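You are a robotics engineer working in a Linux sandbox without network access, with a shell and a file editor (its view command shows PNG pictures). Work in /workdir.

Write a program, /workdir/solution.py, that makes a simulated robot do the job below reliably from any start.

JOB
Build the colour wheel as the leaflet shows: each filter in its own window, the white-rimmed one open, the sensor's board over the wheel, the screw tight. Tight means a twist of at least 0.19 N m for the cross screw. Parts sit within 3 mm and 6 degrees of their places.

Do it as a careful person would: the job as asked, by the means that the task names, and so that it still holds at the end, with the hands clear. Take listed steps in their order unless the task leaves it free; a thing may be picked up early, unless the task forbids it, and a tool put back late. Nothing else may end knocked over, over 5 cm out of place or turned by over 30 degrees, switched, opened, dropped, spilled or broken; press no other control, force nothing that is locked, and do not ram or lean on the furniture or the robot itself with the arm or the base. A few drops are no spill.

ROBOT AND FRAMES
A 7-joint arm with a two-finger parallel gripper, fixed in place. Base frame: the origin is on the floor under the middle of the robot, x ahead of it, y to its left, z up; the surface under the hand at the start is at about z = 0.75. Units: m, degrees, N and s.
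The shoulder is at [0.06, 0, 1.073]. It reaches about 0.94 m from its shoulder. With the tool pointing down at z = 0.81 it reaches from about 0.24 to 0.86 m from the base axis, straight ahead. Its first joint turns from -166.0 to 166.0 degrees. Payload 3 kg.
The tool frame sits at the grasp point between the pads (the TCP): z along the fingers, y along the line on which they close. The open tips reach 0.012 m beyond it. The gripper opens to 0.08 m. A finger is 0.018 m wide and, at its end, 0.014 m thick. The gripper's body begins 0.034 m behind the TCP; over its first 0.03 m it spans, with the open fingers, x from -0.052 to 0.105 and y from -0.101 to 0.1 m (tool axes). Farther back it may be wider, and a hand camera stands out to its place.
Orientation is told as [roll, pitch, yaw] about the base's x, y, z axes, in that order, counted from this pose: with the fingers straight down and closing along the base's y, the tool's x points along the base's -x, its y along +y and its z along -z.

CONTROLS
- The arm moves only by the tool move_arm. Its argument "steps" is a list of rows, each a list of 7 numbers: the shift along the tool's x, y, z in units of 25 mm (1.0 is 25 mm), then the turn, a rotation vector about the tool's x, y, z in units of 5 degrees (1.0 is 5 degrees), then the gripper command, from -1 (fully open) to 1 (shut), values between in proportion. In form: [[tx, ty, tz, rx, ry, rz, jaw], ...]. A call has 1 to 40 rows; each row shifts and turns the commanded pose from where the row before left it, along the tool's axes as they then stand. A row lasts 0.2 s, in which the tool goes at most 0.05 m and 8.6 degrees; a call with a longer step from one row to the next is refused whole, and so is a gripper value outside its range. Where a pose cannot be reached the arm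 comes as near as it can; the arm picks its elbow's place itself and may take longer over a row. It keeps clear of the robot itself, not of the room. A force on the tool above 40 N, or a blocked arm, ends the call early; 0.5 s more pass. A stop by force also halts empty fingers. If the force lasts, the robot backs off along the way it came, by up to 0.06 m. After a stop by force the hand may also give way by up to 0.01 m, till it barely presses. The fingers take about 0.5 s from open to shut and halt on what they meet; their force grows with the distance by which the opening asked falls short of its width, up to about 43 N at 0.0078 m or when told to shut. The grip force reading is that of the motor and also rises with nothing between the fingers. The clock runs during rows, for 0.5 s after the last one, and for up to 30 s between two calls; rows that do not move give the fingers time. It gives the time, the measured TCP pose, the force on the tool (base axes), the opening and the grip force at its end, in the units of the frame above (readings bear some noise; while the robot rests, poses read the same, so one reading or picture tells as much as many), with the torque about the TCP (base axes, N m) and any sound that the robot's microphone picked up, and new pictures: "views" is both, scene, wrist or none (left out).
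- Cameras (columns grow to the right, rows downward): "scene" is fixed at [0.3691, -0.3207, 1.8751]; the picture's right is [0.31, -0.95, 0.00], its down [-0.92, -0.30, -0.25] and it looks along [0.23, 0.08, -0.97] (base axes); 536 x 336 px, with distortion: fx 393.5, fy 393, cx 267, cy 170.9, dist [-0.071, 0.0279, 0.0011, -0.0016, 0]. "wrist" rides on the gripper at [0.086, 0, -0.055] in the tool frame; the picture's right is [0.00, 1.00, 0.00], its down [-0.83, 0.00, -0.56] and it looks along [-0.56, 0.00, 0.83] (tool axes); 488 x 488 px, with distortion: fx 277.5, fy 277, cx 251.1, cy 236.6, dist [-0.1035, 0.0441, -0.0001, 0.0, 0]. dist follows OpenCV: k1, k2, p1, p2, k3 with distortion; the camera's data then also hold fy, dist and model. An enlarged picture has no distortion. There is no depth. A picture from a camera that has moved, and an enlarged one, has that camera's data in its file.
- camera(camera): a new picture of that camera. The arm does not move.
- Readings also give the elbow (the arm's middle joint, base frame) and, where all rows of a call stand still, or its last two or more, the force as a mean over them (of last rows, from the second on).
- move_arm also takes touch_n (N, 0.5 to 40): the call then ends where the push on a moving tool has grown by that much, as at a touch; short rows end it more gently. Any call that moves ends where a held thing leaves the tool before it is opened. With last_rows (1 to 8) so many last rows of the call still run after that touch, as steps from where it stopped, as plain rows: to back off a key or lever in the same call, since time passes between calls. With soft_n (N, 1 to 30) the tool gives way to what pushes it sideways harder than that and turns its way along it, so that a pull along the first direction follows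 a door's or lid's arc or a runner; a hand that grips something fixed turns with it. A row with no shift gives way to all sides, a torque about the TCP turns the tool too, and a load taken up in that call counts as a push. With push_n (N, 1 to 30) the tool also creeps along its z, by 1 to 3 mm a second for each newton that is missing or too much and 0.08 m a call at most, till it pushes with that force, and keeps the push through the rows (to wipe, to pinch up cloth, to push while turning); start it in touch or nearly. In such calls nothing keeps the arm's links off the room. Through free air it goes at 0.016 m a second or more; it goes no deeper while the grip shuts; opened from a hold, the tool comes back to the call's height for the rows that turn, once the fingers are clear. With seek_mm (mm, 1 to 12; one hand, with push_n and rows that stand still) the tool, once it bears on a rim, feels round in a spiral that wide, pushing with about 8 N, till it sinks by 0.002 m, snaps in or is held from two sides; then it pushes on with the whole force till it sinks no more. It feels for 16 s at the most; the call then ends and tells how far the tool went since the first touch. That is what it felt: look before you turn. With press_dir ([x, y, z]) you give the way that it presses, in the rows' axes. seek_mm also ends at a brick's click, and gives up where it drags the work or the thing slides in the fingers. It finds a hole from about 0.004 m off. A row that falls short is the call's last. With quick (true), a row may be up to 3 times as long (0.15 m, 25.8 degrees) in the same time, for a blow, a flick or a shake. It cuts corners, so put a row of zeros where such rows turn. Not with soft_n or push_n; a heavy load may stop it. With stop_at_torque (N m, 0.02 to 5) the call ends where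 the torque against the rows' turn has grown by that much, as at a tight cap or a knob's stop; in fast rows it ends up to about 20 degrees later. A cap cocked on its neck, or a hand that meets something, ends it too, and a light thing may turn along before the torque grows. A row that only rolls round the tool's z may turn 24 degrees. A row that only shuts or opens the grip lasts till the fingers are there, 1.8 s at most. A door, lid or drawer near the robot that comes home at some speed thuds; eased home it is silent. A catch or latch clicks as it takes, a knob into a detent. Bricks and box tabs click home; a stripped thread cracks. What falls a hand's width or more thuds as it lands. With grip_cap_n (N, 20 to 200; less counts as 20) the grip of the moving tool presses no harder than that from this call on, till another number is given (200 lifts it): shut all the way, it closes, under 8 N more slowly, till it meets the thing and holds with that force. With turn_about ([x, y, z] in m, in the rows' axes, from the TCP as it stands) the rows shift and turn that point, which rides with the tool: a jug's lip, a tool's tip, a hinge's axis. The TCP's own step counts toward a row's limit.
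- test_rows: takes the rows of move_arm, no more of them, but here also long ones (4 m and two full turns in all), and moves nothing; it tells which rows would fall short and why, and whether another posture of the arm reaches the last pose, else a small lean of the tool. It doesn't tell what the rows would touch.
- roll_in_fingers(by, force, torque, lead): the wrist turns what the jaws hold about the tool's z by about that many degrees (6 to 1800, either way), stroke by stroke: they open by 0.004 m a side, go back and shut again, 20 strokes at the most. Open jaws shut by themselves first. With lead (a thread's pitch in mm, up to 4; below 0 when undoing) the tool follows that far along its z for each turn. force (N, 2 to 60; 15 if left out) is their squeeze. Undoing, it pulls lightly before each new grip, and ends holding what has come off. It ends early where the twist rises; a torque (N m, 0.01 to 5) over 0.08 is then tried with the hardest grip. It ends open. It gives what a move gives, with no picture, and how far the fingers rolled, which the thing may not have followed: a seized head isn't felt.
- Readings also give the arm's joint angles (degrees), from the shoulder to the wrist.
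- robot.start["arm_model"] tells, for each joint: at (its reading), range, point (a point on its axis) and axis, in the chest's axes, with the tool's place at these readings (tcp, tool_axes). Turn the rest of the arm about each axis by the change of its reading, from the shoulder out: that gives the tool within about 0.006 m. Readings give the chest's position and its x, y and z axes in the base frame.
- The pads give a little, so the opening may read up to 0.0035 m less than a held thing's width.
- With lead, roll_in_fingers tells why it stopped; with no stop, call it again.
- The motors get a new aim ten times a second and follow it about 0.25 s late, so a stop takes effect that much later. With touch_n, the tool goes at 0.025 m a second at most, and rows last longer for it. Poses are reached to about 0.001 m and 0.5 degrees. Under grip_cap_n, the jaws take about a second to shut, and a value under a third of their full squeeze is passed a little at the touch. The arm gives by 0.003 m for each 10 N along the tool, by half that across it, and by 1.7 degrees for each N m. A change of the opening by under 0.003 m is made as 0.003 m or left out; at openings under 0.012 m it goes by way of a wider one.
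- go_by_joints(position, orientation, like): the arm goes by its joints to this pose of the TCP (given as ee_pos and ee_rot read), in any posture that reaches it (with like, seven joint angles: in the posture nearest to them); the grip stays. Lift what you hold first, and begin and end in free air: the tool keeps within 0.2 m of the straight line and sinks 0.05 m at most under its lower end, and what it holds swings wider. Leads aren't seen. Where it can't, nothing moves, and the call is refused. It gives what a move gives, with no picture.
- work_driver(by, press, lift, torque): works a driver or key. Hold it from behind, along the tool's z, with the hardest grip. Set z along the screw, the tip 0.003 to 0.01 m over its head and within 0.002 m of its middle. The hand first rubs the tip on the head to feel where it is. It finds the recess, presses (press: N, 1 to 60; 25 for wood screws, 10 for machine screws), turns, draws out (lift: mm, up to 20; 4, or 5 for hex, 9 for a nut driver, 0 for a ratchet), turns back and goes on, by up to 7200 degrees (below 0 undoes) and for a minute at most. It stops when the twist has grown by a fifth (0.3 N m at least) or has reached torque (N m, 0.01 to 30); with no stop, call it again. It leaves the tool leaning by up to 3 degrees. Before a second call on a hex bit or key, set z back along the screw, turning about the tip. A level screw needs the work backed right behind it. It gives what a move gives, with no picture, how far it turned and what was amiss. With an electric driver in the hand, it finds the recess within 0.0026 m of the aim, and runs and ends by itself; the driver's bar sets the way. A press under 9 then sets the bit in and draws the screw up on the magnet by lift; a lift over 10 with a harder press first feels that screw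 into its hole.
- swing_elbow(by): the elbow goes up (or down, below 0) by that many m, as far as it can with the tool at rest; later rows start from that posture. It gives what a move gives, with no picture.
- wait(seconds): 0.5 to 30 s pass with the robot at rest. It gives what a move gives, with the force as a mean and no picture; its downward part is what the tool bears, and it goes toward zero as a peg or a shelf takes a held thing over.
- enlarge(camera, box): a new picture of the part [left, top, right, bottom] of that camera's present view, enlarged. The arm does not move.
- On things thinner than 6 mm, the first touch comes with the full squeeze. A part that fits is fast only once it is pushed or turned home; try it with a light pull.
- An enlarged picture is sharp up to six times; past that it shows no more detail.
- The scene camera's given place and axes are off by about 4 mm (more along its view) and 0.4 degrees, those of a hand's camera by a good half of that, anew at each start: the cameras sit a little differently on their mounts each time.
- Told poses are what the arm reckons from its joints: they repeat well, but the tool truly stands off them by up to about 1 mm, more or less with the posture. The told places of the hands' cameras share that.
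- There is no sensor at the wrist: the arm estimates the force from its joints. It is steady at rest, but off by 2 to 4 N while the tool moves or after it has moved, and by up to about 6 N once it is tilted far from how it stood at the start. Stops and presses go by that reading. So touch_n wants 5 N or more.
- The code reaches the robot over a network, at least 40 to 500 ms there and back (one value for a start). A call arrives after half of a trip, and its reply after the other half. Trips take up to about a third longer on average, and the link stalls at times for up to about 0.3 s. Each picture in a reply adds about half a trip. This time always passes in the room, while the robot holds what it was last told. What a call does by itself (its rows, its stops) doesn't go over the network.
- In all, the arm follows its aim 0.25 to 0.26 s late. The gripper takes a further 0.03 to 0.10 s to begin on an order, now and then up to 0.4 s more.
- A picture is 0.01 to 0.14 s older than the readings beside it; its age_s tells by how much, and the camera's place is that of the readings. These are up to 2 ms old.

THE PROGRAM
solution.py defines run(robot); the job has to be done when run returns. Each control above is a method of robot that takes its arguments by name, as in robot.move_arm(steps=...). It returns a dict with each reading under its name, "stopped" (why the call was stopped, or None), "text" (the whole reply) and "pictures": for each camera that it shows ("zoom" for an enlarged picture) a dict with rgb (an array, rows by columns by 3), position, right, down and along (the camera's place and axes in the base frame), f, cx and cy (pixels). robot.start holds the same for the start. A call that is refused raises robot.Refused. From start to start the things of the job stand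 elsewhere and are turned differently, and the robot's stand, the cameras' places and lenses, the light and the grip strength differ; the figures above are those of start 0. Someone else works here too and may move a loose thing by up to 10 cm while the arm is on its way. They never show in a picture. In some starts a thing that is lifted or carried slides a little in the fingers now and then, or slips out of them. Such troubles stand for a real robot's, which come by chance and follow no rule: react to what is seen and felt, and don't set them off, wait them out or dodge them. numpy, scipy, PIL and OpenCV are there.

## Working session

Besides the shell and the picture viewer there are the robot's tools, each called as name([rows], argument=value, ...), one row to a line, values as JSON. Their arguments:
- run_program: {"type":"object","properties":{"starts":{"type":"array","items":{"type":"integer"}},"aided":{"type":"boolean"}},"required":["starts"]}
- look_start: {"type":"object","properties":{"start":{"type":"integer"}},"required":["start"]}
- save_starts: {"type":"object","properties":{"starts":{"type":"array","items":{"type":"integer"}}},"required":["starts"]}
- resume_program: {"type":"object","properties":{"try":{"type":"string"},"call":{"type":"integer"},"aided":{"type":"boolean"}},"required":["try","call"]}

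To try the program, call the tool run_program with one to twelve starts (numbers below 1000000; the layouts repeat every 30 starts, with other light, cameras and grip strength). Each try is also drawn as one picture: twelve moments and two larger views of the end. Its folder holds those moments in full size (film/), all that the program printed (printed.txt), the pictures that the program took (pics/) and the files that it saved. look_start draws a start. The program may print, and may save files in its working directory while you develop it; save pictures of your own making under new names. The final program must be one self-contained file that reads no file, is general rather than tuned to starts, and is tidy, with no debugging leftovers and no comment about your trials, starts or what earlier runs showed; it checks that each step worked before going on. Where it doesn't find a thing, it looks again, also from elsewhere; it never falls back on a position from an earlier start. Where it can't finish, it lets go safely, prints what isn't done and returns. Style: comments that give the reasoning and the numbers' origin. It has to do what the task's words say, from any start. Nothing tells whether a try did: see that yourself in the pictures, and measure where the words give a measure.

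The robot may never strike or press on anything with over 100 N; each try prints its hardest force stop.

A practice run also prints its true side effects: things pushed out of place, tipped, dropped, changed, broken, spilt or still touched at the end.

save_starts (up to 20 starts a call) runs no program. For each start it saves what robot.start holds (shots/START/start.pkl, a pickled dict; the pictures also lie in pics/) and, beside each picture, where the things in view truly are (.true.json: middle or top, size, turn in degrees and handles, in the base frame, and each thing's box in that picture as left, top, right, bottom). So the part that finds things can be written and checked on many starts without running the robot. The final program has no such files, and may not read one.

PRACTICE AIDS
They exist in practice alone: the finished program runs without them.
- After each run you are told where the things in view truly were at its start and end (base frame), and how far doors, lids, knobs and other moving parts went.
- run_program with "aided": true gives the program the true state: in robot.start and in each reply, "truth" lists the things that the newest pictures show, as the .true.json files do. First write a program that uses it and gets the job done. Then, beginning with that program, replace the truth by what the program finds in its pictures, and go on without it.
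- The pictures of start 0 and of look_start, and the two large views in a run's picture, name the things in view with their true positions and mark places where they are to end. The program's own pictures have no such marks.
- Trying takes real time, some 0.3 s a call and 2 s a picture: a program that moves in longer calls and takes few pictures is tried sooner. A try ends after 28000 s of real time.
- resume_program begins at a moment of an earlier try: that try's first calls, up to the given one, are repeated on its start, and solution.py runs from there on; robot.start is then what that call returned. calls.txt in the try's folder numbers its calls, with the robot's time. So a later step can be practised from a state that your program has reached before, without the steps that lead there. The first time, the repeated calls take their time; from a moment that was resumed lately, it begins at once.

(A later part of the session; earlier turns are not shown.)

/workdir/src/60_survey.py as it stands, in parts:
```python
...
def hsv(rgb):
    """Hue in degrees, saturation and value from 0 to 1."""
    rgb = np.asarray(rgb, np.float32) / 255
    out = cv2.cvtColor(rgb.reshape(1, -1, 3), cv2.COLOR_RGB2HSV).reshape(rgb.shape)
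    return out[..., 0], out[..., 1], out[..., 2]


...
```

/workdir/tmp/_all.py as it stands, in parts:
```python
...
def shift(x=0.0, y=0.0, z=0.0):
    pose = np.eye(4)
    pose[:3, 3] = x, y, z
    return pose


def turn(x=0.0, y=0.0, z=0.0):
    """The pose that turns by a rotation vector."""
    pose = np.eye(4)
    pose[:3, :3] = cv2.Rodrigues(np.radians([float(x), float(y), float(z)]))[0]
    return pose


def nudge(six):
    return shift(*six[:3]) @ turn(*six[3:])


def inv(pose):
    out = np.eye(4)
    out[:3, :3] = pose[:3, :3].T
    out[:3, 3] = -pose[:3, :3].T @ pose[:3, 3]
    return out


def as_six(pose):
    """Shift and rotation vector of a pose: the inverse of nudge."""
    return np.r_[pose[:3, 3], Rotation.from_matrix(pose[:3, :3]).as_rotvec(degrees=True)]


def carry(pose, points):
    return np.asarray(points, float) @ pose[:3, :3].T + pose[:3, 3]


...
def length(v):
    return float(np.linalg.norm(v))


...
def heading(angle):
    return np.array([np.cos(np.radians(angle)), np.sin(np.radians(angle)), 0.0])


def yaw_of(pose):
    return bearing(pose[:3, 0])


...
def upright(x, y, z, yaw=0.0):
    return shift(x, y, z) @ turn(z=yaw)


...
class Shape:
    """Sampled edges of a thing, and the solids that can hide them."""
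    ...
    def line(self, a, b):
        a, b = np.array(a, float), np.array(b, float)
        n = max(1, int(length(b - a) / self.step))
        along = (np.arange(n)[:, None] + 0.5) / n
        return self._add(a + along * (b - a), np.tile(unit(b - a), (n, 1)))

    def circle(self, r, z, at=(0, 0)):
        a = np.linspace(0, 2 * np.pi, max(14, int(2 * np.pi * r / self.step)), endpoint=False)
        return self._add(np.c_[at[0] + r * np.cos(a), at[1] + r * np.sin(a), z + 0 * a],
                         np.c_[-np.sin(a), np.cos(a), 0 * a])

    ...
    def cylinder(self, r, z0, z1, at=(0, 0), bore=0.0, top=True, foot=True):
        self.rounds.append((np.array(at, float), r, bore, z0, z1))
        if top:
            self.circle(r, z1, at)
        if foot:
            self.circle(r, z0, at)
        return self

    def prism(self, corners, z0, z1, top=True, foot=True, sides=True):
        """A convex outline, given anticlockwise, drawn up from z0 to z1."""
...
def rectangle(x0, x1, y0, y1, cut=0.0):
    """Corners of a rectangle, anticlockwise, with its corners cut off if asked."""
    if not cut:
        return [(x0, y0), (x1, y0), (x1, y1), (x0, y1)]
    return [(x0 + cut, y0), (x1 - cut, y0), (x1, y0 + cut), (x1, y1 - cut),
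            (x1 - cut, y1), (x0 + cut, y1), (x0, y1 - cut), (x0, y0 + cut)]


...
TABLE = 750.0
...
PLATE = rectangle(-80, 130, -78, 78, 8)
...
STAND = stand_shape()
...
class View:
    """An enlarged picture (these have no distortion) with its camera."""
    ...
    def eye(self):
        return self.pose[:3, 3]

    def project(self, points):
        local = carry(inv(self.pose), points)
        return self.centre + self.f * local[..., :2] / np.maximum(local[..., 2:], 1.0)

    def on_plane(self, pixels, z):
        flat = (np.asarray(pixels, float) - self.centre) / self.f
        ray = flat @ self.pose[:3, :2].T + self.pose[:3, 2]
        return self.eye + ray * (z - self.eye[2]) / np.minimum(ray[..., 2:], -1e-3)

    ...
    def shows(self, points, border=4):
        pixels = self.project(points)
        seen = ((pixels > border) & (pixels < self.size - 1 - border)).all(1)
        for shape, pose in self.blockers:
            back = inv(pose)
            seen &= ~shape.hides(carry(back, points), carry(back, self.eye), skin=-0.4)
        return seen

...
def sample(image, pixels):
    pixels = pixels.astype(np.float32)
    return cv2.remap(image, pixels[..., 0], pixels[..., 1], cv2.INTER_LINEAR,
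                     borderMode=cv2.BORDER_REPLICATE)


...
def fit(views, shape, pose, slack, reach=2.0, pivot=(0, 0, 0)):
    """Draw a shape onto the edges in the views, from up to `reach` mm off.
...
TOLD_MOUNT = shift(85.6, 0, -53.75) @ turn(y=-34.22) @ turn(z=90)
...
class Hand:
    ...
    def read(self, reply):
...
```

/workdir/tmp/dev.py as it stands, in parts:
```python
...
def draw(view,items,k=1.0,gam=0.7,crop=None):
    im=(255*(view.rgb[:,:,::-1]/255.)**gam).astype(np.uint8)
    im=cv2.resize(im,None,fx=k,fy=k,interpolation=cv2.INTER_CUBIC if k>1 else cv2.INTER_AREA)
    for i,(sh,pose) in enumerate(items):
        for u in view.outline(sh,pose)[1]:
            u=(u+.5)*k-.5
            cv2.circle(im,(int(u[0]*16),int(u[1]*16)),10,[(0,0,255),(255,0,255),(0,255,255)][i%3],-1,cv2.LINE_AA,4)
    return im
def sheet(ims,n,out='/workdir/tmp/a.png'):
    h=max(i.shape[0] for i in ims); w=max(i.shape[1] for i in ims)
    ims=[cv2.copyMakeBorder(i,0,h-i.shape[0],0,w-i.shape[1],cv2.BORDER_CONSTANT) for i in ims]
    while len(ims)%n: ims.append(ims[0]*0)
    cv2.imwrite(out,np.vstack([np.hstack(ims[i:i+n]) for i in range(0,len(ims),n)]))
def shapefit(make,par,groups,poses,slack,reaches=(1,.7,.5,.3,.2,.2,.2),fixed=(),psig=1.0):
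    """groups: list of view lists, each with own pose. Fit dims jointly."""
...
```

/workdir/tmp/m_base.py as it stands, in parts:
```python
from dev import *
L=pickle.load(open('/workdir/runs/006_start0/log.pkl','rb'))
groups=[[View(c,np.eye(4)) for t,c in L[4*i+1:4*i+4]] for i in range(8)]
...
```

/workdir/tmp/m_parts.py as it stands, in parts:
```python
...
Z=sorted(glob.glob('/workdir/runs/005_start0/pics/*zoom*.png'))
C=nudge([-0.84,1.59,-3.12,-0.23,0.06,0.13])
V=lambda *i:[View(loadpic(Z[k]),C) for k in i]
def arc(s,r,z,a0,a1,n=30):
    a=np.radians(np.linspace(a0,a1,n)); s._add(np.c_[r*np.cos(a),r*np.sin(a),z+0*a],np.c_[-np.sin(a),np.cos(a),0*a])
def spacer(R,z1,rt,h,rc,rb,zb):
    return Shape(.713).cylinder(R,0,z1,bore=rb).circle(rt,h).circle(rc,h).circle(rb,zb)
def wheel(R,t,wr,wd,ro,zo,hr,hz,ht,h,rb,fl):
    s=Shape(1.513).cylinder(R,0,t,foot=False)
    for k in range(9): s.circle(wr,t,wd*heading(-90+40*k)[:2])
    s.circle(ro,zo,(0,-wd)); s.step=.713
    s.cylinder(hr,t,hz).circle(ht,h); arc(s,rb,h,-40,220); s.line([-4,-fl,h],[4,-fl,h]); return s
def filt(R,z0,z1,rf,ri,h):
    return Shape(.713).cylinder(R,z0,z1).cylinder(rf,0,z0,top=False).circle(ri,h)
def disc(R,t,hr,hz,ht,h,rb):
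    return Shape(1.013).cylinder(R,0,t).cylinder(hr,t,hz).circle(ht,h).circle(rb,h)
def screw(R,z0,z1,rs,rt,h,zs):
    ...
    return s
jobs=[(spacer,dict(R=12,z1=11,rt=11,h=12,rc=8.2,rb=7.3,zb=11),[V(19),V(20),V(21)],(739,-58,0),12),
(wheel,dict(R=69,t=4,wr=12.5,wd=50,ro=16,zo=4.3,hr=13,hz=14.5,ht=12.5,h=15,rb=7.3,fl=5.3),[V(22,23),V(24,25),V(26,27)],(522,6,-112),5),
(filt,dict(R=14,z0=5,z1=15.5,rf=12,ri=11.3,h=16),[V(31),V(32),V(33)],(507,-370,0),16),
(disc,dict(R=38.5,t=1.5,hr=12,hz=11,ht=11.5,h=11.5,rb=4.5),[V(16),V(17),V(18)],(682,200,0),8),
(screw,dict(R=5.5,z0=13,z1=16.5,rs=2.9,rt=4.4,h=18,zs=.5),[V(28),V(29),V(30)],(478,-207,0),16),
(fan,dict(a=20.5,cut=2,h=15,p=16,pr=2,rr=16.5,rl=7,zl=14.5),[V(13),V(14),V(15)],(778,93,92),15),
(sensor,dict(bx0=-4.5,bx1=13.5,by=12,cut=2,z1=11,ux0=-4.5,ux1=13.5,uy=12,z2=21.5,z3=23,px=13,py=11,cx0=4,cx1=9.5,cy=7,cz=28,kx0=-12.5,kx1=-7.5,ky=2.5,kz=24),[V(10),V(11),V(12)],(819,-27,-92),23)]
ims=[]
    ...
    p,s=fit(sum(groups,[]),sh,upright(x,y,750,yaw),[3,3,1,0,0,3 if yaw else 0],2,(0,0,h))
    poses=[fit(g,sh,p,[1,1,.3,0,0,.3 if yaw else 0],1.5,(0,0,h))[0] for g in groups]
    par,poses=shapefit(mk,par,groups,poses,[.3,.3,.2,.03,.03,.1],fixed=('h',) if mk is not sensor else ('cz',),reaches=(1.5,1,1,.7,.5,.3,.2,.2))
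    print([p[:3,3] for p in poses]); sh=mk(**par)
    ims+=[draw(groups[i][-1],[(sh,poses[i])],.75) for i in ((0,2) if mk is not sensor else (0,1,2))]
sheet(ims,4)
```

View /workdir/tmp/a.png

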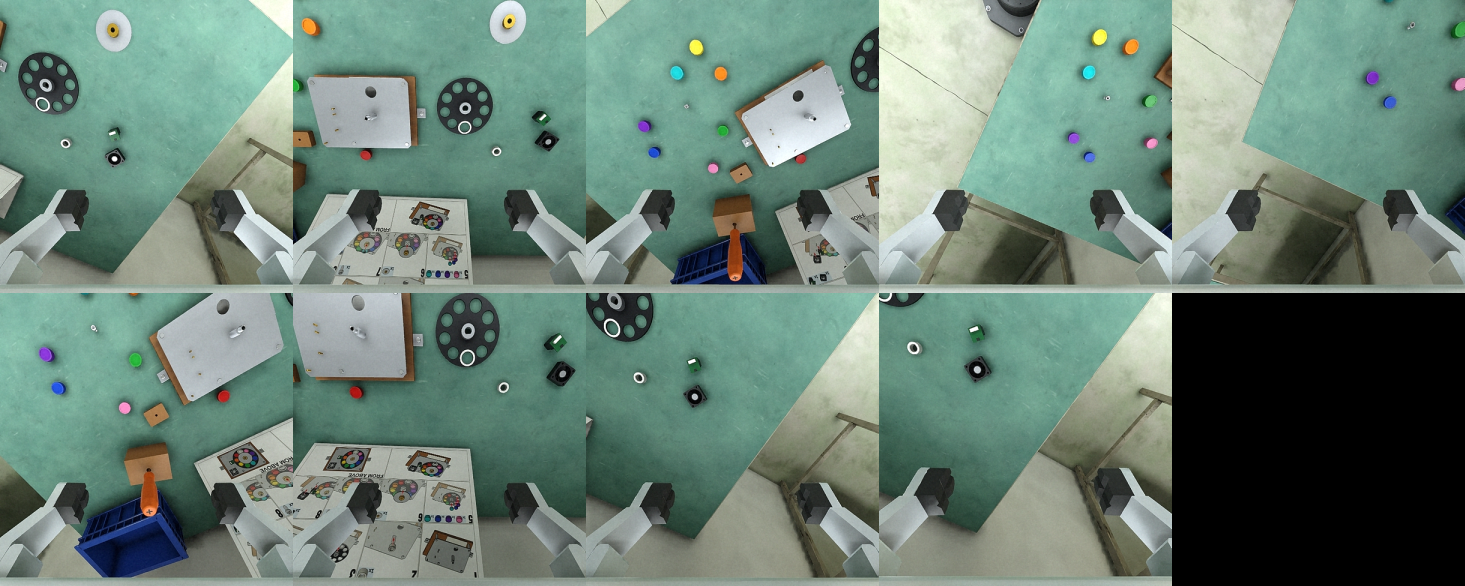

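```bash
cd /workdir; cat >> src/60_survey.py <<'E'
def is_green(hue, saturation, value):
    return (np.abs(hue - 155) < 35) & (saturation > 0.2)


def is_pale(hue, saturation, value):
    return (saturation < np.where(np.abs(hue - 155) < 45, 0.15, 0.3)) & (value > 0.25)


def is_wood(hue, saturation, value):
    return (np.abs(hue - 26) < 16) & (saturation > 0.35)


def is_blue(hue, saturation, value):
    return (np.abs(hue - 228) < 25) & (saturation > 0.45)


class Chart:
    """A grid over the arm's surroundings, onto which views are laid."""

    CELL = 4.0

    def __init__(self, views):
        self.views = views
        eyes = np.array([view.eye[:2] for view in views])
        low, high = eyes.min(0) - 500, eyes.max(0) + 500
        self.xy = np.stack(np.meshgrid(np.arange(low[0], high[0], self.CELL),
                                       np.arange(low[1], high[1], self.CELL)), -1)

    def share(self, test, height):
        """For each cell at that height, the share of the views in which its colour passes."""
        points = np.dstack([self.xy, np.full(self.xy.shape[:2], TABLE + height)])
        votes = np.zeros((*self.xy.shape[:2], 2), np.float32)
        for view in self.views:
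            marks = np.dstack([test(*hsv(view.rgb)) & view.open, view.open]).astype(np.float32)
            votes += sample(marks, view.project(points).clip(-9, 9999))
        return votes[..., 0] / np.maximum(votes[..., 1], 0.5)

    def patches(self, test, height, size, allowed=None, yaws=range(0, 180, 5), count=3):
        """The best places for a rectangle of a colour that has other colours round it."""
        share = self.share(test, height)
        rim = 16
        n = int((np.hypot(*size) / 2 + 1.5 * rim) / self.CELL)
        offsets = self.CELL * np.stack(np.meshgrid(*[np.arange(-n, n + 1)] * 2), -1)
        best, best_yaw = np.full(share.shape, -1.0), np.zeros(share.shape)
        for yaw in yaws:
            outside = (np.abs(offsets @ turn(z=yaw)[:2, :2]) - np.array(size) / 2).max(-1)
            inner, ring = outside < 0, (outside >= 0) & (outside < rim)
            score = cv2.filter2D(share, -1, inner / inner.sum() - ring / ring.sum())
            best_yaw[score > best] = yaw
            best = np.maximum(best, score)
        if allowed is not None:
            best[~allowed(self.xy)] = -1
        found = []
        while len(found) < count and best.max() > 0.15:
            cell = np.unravel_index(best.argmax(), best.shape)
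            found.append(upright(*self.xy[cell], TABLE, best_yaw[cell]))
            best[np.linalg.norm(self.xy - self.xy[cell], axis=-1) < max(size) / 2] = -1
        return found


E
cat > tmp/t_fix.py <<'E'
from dev import *
import time
def hand_shape(gap):
    s=Shape(1.0)
    for sg in(-1,1):
        y=sorted([sg*(gap/2-1.5),sg*(gap/2+14)]); s.prism(rectangle(-9,9,*y),-9,12)
        y=sorted([sg*(gap/2+8),sg*(gap/2+27)]); s.prism(rectangle(-11,11,*y),-40,-6)
        y=sorted([sg*(gap/2+2),sg*(gap/2+27)]); s.prism(rectangle(-11,11,*y),-40,-28)
    return s.prism(rectangle(-21,21,-102,102),-100,-33)
def views_of(run):
    L,T,sc=pickle.load(open(run+'/survey.pkl','rb')); vs=[]
    for c,p,g in L[:-1]:
        v=View(c,np.eye(4)); u=np.stack(np.meshgrid(np.arange(0,488,4),np.arange(0,488,4)),-1).reshape(-1,2)+1.5
        v.blockers=[(hand_shape(g),v.pose@inv(TOLD_MOUNT))]
        o=v.shows(v.on_plane(u,750)).reshape(122,122); v.open=np.kron(ndimage.binary_erosion(o,iterations=3,border_value=0),np.ones((4,4),bool)); vs.append(v)
    return vs,T
if __name__=='__main__':
  ims=[]
  for run in sorted(glob.glob('../runs/009_*')):
    vs,T=views_of(run); t=time.time(); ch=Chart(vs)
    c=ch.patches(is_pale,45,(210,156))
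    r=[fit(vs,STAND,p@turn(z=a)@shift(-25),[20,20,3,0,0,8],8,(25,0,45)) for p in c for a in(0,180)]
    print([round(s,2) for p,s in r]); S=max(r,key=lambda x:x[1])[0]; print(as_six(S),time.time()-t)
    rel=lambda p:as_six(inv(S)@p)[[0,1,5]]
    loc=lambda xy:(xy-S[:2,3])@S[:2,:2]
    for n in('leaflet','screw holder','cross screwdriver'):
        if n in T: print(' true',n,rel(upright(*np.array(T[n]['centre'])*1000,T[n]['yaw'])))
    lf=ch.patches(is_pale,12,(420,30),lambda xy:(np.abs(loc(xy)-[25,280])<[250,170]).all(-1),yaw_of(S)+np.arange(-30,31,2.))
    bl=ch.patches(is_wood,35,(105,70)); ho=ch.patches(is_wood,10,(52,40)); bn=ch.patches(is_blue,60,(300,200))
    for n,c in(('leaf',lf),('block',bl),('holder',ho),('bin',bn)): print(' ',n,[rel(p) for p in c])
    items=[(STAND,S),(Shape(5).prism(rectangle(-210,210,0,323),-3,0),lf[0]@shift(0,-22,2)@turn(x=55)),(Shape(4).prism(rectangle(-52.5,52.5,-35,35),0,70),bl[0]),(Shape(4).prism(rectangle(-26,26,-20,20),0,16),ho[0]),(Shape(5).prism(rectangle(-150,150,-100,100),0,120,foot=True),bn[0])]
    ims+=[draw(vs[i],items,1,.8) for i in np.argsort([length(v.eye-bn[0][:3,3]) for v in vs])[:1]]
  sheet(ims,3)
E
cd tmp; python3 t_fix.py
```

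```text
[0.51, 0.84, 0.25, 0.23, 0.1, 0.09]
[ 623.37 -200.89  748.2     0.      0.    -89.79] 2.2431178092956543
 true leaflet [-40.69 328.78  -1.21]
 true screw holder [209.37  70.86  -0.21]
 true cross screwdriver [339.78 184.38 -24.21]
  leaf [array([-41.13, 236.48,  -0.  ]), array([-16.35, 448.39,  12.  ]), array([170.9, 243.7,   4. ])]
  block [array([ 439.18,  318.72, -145.21]), array([366.8 , 214.98, 154.79]), array([326.55, 147.13, 149.79])]
  holder [array([ 210.25,   67.55, -175.21]), array([ 475.38,  374.58, -120.21]), array([-1024.99,   276.09,   139.79])]
  bin [array([395.02, 274.88, 144.79]), array([271.34, 363.33, 144.79]), array([550.75, 202.31, 149.79])]
[0.49, 0.82, 0.12, 0.11, 0.04, 0.03]
[ 368.89 -514.03  751.82   -0.     -0.   -135.1 ] 2.5615017414093018
 true leaflet [ 20.53 321.12   1.1 ]
 true screw holder [207.66  71.15   0.1 ]
 true cross screwdriver [330.    69.25  -6.9 ]
  leaf [array([ 23.52, 233.87,   2.  ]), array([235.65, 237.09,   2.  ]), array([-188.61,  230.66,   -0.  ])]
  block [array([ 464.85,  183.76, -124.9 ]), array([309.49,  67.51, -89.9 ]), array([363.22,  76.1 , -74.9 ])]
  holder [array([ 210.49,   70.16, -179.9 ]), array([512.84, 231.93, 140.1 ]), array([-101.48,  533.46,  165.1 ])]
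  bin [array([416.57, 288.33, 150.1 ]), array([280.68, 355.96, 155.1 ])]
[0.51, 0.89, 0.24, 0.25, 0.31, 0.32]
[ 623.77 -150.8   753.57   -0.     -0.    -90.2 ] 2.0561206340789795
 true leaflet [-19.99 349.17  -1.8 ]
 true screw holder [208.95  71.95   0.2 ]
 true cross screwdriver [285.63 168.21 -18.8 ]
  leaf [array([-22.1 , 263.76,  -2.  ]), array([189.92, 256.48,  -2.  ])]
  block [array([282.31, 144.8 , 155.2 ]), array([-147.17,  575.34,  105.2 ]), array([306.12, 200.88, 160.2 ])]
  holder [array([ 210.55,   72.55, -174.8 ]), array([ 377.71,  321.12, -114.8 ]), array([-147.17,  575.34, -154.8 ])]
  bin [array([421.79, 297.28, 150.2 ]), array([289.53, 372.82, 150.2 ]), array([569.88, 269.78, 165.2 ])]
```

View /workdir/tmp/a.png

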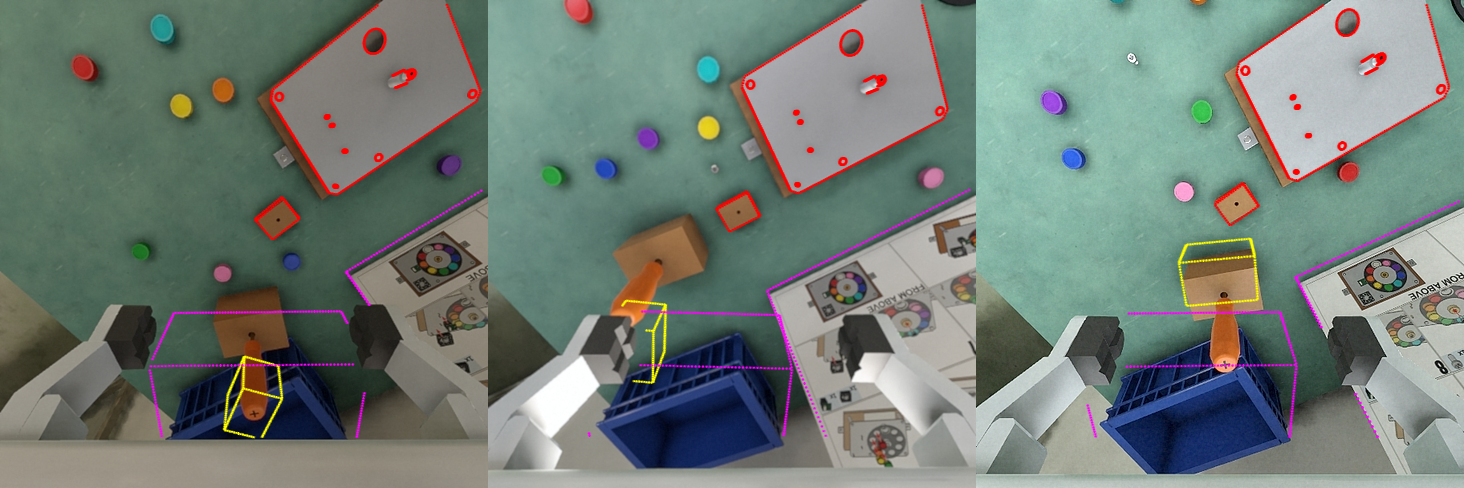

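```bash
cd /workdir/tmp; cat > m_fing.py <<'E'
from t_fix import *
L=pickle.load(open('/workdir/runs/006_start0/log.pkl','rb'))
groups=[[View(c,np.eye(4)) for t,c in L[4*i+1:4*i+4]] for i in range(8)]
poses=[fit(g,STAND,fit(g[:1],STAND,upright(623.6,-200.9,750,-90),[9,9,9,3,3,3],6,(0,0,45))[0],[9,9,9,3,3,3],1,(0,0,45))[0] for g in groups]
def res(x,sel):
    return np.concatenate([as_six(inv(upright(623.6,-200.9,795,-90)@nudge(x[6:12]))@groups[i][0].told@nudge(x[:6])@inv(groups[i][0].told)@poses[i]@shift(0,0,45))*[1,1,1,3,3,3] for i in sel]+[x*.01])
r=least_squares(res,np.zeros(12),args=(range(8),)); print(r.x); print(r.fun[:48].reshape(-1,6)[:,:3].T)
C=nudge(r.x[:6]); print('mount',as_six(TOLD_MOUNT@C)[:3])
F=[View(c,C) for t,c in L if t=='fing']
ims=[]
for v,g in zip(F[:2],(80,28.2)):
    def mk(x,t,T,z0,z1):
        s=Shape(.513)
        for sg in(-1,1):
            a,b,c=sg*g/2,sg*(g/2+t),sg*(g/2+T)
            s.line([x,a+sg,z1],[x,b,z1]).line([x,b,z1],[x,b,z0]).line([x,a+sg,z0],[x,b,z0]).line([x,b,z0],[-x,b,z0]).line([-x,a+sg,z0],[-x,b,z0])
        return s
    T=v.pose@inv(TOLD_MOUNT@C)
    par,p=shapefit(mk,dict(x=9,t=9,T=14,z0=-5,z1=12),[[v]],[T],[.5,.5,.01,.01,.01,.01],reaches=(2,1.5,1,.5,.3,.2),psig=3); print(as_six(inv(T)@p[0]))
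    im=draw(v,[(mk(**par),p[0])],3 if g>50 else 1.5,.55); ims.append(im[660:1020,:420] if g>50 else im[150:510])
def board(x0,x1,y,z,t0,t1,ty,tz):
    return Shape(2.013).prism(rectangle(x0,x1,-y,y),0,z,foot=True).prism(PLATE,42,45,top=False,sides=False).prism(rectangle(t0,t1,-ty,ty),0,tz,sides=False)
par,p=shapefit(board,dict(x0=-90,x1=140,y=85,z=12,t0=-112,t1=162,ty=12,tz=3),[g[:1] for g in groups],poses,[.01]*6,reaches=(4,3,2,1,1,.5),psig=5)
ims.append(draw(groups[1][0],[(board(**par),p[1])],.7))
cv2.imwrite('a.png',np.hstack([i[:340] for i in ims]))
from scipy.optimize import minimize
for run in sorted(glob.glob('../runs/009_*')):
    vs,T=views_of(run); ch=Chart(vs); b=ch.patches(is_blue,60,(300,200))[0]
    W=[(2.*is_blue(*hsv(v.rgb))-1)*v.open*~is_wood(*hsv(v.rgb)) for v in vs]
    def f(x):
        P=carry(upright(x[0],x[1],750,x[2]/3),[[a*x[3]/2,c*x[4]/2,z] for a in(-1,1) for c in(-1,1) for z in(0,x[5])]); s=0
        for v,w in zip(vs,W):
            m=np.zeros(w.shape,np.uint8); cv2.fillConvexPoly(m,cv2.convexHull((v.project(P).clip(-3000,3000)*8).astype(np.int32)),1,8,3); s+=w[m>0].sum()
        return -s
    x=np.r_[b[:2,3],3*T['leaflet']['yaw'],300,200,120]
    for _ in range(2): x=minimize(f,x,method='Nelder-Mead',options=dict(initial_simplex=np.vstack([x,x+30*np.eye(6)]),maxfev=500)).x
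    print(x,x[2]/3,T['leaflet']['yaw'])
E
python3 m_fing.py
```

```text
[-0.83  1.38 -2.07 -0.23  0.06  0.1   0.57  2.03 -0.23  0.06 -0.07  0.12]
[[ 0.32 -0.53 -0.06  0.1   0.09  0.02 -0.    0.06]
 [-0.01 -0.06 -0.08 -0.06  0.04  0.19 -0.09  0.06]
 [ 0.16  0.01  0.13  0.18 -0.11 -0.11 -0.13 -0.12]]
mount [ 85.62  -0.83 -56.23]
rms 0.35 share 0.8 x=9.69 t=8.74 T=14.00 z0=-4.34 z1=9.44
[-0.   -0.21  0.    0.   -0.   -0.  ]
rms 0.38 share 0.63 x=8.83 t=8.71 T=14.00 z0=-4.76 z1=14.06
[ 0.    0.33  0.   -0.   -0.    0.  ]
rms 0.66 share 0.84 x0=-89.76 x1=139.83 y=84.67 z=8.71 t0=-111.56 t1=161.69 ty=11.88 tz=3.42
[ 987.5  -650.56 -277.59  254.03  196.39  151.23] -92.52865449505227 -91.0
[  296.93 -1110.48  -415.57   296.8    212.45   180.61] -138.5246107985496 -134.0
[ 974.94 -618.84 -277.73  286.78  166.83  149.2 ] -92.57819067973195 -92.0
```

View /workdir/tmp/a.png

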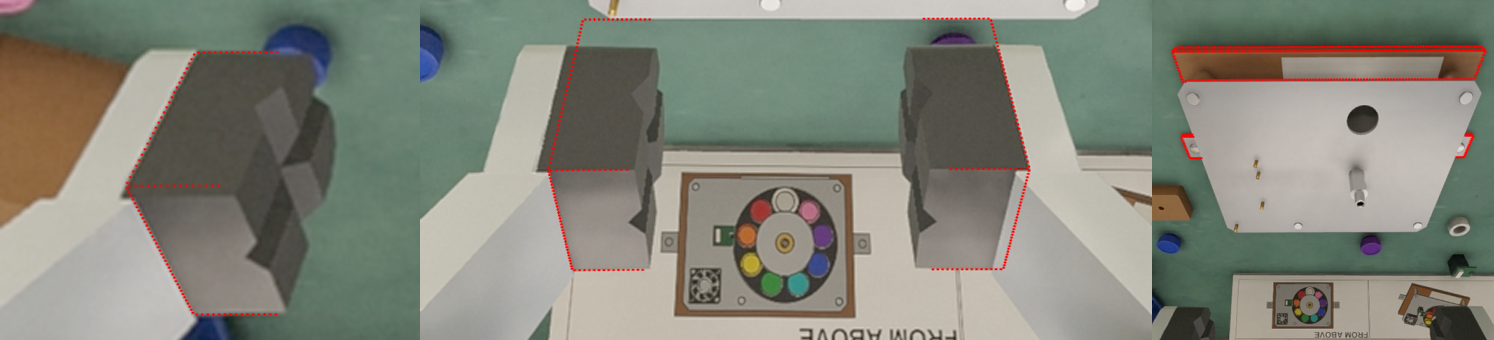

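```bash
cd /workdir/tmp; cat > m_fing2.py <<'E'
from t_fix import *
L=pickle.load(open('/workdir/runs/006_start0/log.pkl','rb'))
C=nudge([-0.83,1.38,-2.07,-0.23,0.06,0.1])
F=[View(c,C) for t,c in L if t=='fing']
ims=[]
for v,g in zip(F,(80,28.2,0)):
    def mk(x,xb,t,z0,z1,tf):
        s=Shape(.513)
        for sg in(-1,1):
            a,b=sg*(g/2+1.5),sg*(g/2+t)
            s.line([x,a,z1],[x,b,z1]).line([x,b,z1],[x,b,z0]).line([x,a,z0],[x,b,z0]).line([x-6,b+sg*tf,z0],[xb,b+sg*tf,z0]).line([xb,a,z0],[xb,b,z0])
        return s
    T=v.pose@inv(TOLD_MOUNT@C)
    par,p=shapefit(mk,dict(x=8.75,xb=-8.75,t=7.5,z0=-4.7,z1=9.8,tf=0),[[v]],[T],[.01,.5,.01,.01,.01,.3],reaches=(1,1,.5,.3,.2),psig=3,fixed=('x',)); print(as_six(inv(T)@p[0]))
    im=draw(v,[(mk(**par),p[0])],3 if g>50 else 1.5,.55); ims.append(im[660:1000,:400] if g>50 else im[170:510,40:700] if g else im[170:510,200:540])
cv2.imwrite('a.png',np.hstack([i[:340] for i in ims]))
E
python3 m_fing2.py
```

```text
rms 0.31 share 0.94 x=8.75 xb=-9.09 t=9.34 z0=-4.69 z1=10.25 tf=-0.92
[-0.   -0.22 -0.    0.   -0.   -0.05]
rms 0.28 share 0.66 x=8.75 xb=-8.94 t=7.41 z0=-4.70 z1=10.08 tf=0.74
[-0.   -0.26  0.    0.   -0.    0.04]
rms 0.4 share 0.92 x=8.75 xb=-9.09 t=8.24 z0=-4.70 z1=10.18 tf=-1.30
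[-0.   -0.26 -0.   -0.    0.   -0.02]
```

View /workdir/tmp/a.png

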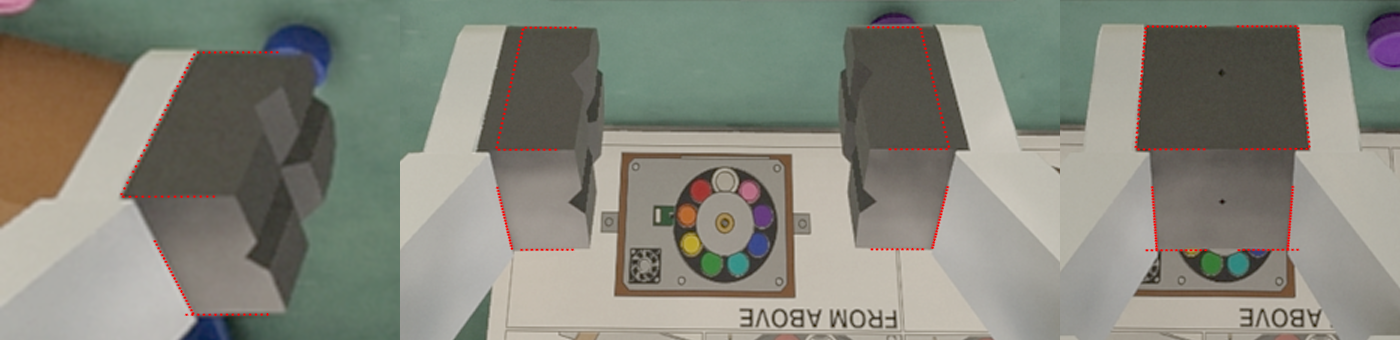

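```bash
cd /workdir/tmp; python3 - <<'E'
s=open('m_parts.py').read()
s=s.replace("""def spacer(R,z1,rt,h,rc,rb,zb):
    return Shape(.713).cylinder(R,0,z1,bore=rb).circle(rt,h).circle(rc,h).circle(rb,zb)""","""def spacer(R,z0,z1,rt,h,rc,rb,zb,za):
    return Shape(.713).cylinder(R,z0,z1,bore=8.3).cylinder(rt,z1,h,bore=8.3,foot=False).cylinder(9,za,zb,bore=rb,top=False,foot=False).circle(rc,h).circle(rb,zb).circle(rb,za)""")
s=s.replace("dict(R=12,z1=11,rt=11,h=12,rc=8.2,rb=7.3,zb=11)","dict(R=12,z0=.6,z1=11.4,rt=11.4,h=12,rc=8.3,rb=7.3,zb=11,za=1)")
s=s.replace("def wheel(R,t,wr,","def wheel(R,t,wr,wz,w0,zf,h0,").replace("s=Shape(1.513).cylinder(R,0,t,foot=False)","s=Shape(1.513).cylinder(R,zf,t,bore=64).cylinder(36,0,t,top=False,foot=False)").replace("s.circle(wr,t,wd*heading(-90+40*k)[:2])","at=wd*heading(-90+40*k)[:2]; s.cylinder(21,w0,wz,at,wr,False,False).circle(wr,wz,at).circle(wr,w0,at)").replace("s.cylinder(hr,t,hz).circle(ht,h); arc(s,rb,h,-40,220)","s.cylinder(hr,h0,hz).cylinder(ht,hz,h,foot=False); arc(s,rb,h,-40,220)")
s=s.replace("dict(R=69,t=4,wr=12.5,wd=50,ro=16,zo=4.3,hr=13,hz=14.5,ht=12.5,","dict(R=69,t=4.5,wr=12.4,wz=4,w0=.5,zf=.3,h0=5,wd=50,ro=17,zo=4.8,hr=14,hz=14.5,ht=13.5,")
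s=s.replace("""def filt(R,z0,z1,rf,ri,h):
    return Shape(.713).cylinder(R,z0,z1).cylinder(rf,0,z0,top=False)""","""def filt(R,z0,z1,rf,ri,h,zf):
    return Shape(.713).cylinder(R,z0,z1).cylinder(rf,zf,z0,top=False)""").replace("R=14,z0=5,z1=15.5,rf=12,","zf=1,R=14,z0=5.7,z1=15.6,rf=12,")
s=s.replace("cylinder(hr,t,hz).circle(ht,h).circle(rb,h)","cylinder(hr,t,hz).cylinder(ht,hz,h,foot=False).circle(rb,h)").replace("t=1.5,hr=12,hz=11,ht=11.5,","t=1.5,hr=12,hz=11.1,ht=11.6,")
s=s.replace("z2=21.5,z3=23,px=13,py=11,cx0=4,cx1=9.5,cy=7,cz=28,kx0=-12.5,kx1=-7.5,ky=2.5,kz=24","z2=22,z3=23.6,px=13.5,py=12,cx0=4.6,cx1=10.6,cy=8,cz=28,kx0=-12.9,kx1=-7.9,ky=3,kz=24.9").replace("('cz',)","('z3',)")
s=s.replace("reaches=(1.5,1,1,.7,.5,.3,.2,.2)","reaches=(.5,.4,.3,.2,.2,.2)").replace("[-0.84,1.59,-3.12,-0.23,0.06,0.13]","[-0.83,1.38,-2.07,-0.23,0.06,0.1]").replace("[.3,.3,.2,.03,.03,.1]","[.5,.5,.5,.05,.05,.3]").replace("[1,1,.3,0,0,.3 if yaw else 0],1.5","[1,1,1,0,0,.3 if yaw else 0],.8")
s=s.replace("print([p[:3,3] for p in poses]); ","").replace("for i in ((0,2) if mk is not sensor else (0,1,2))]","for i in (2,) if mk in(wheel,filt,sensor)]").replace("groups[i][-1],[(sh,poses[i])],.75","groups[i][0],[(sh,poses[i])],1").replace("sheet(ims,4)","sheet(ims,3)")
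open('m_parts.py','w').write(s)
E
python3 m_parts.py
```

```text
spacer
rms 0.3 share 0.93 R=11.97 z0=0.51 z1=11.47 rt=11.45 h=12.00 rc=8.32 rb=7.29 zb=10.98 za=1.00
wheel
rms 0.57 share 0.87 R=69.07 t=3.88 wr=12.28 wz=3.09 w0=1.03 zf=0.07 h0=4.69 wd=50.11 ro=17.13 zo=4.08 hr=14.04 hz=14.44 ht=13.53 h=15.00 rb=7.31 fl=5.54
filt
rms 0.26 share 0.99 zf=1.15 R=14.05 z0=5.94 z1=15.50 rf=12.07 ri=11.17 h=16.00
disc
rms 0.62 share 0.82 R=38.95 t=1.16 hr=12.17 hz=10.86 ht=11.68 h=11.50 rb=4.49
screw
rms 0.71 share 0.82 R=5.49 z0=13.88 z1=16.78 rs=3.03 rt=4.40 h=18.00 zs=1.22
fan
rms 0.32 share 0.73 a=20.55 cut=2.02 h=15.00 p=16.02 pr=2.09 rr=16.42 rl=7.00 zl=14.50
sensor
rms 0.55 share 0.88 bx0=-4.37 bx1=13.69 by=12.07 cut=1.96 z1=10.36 ux0=-4.17 ux1=13.51 uy=11.89 z2=21.39 z3=23.60 px=13.62 py=12.00 cx0=4.60 cx1=10.71 cy=7.98 cz=27.91 kx0=-12.95 kx1=-8.01 ky=2.99 kz=25.02
```

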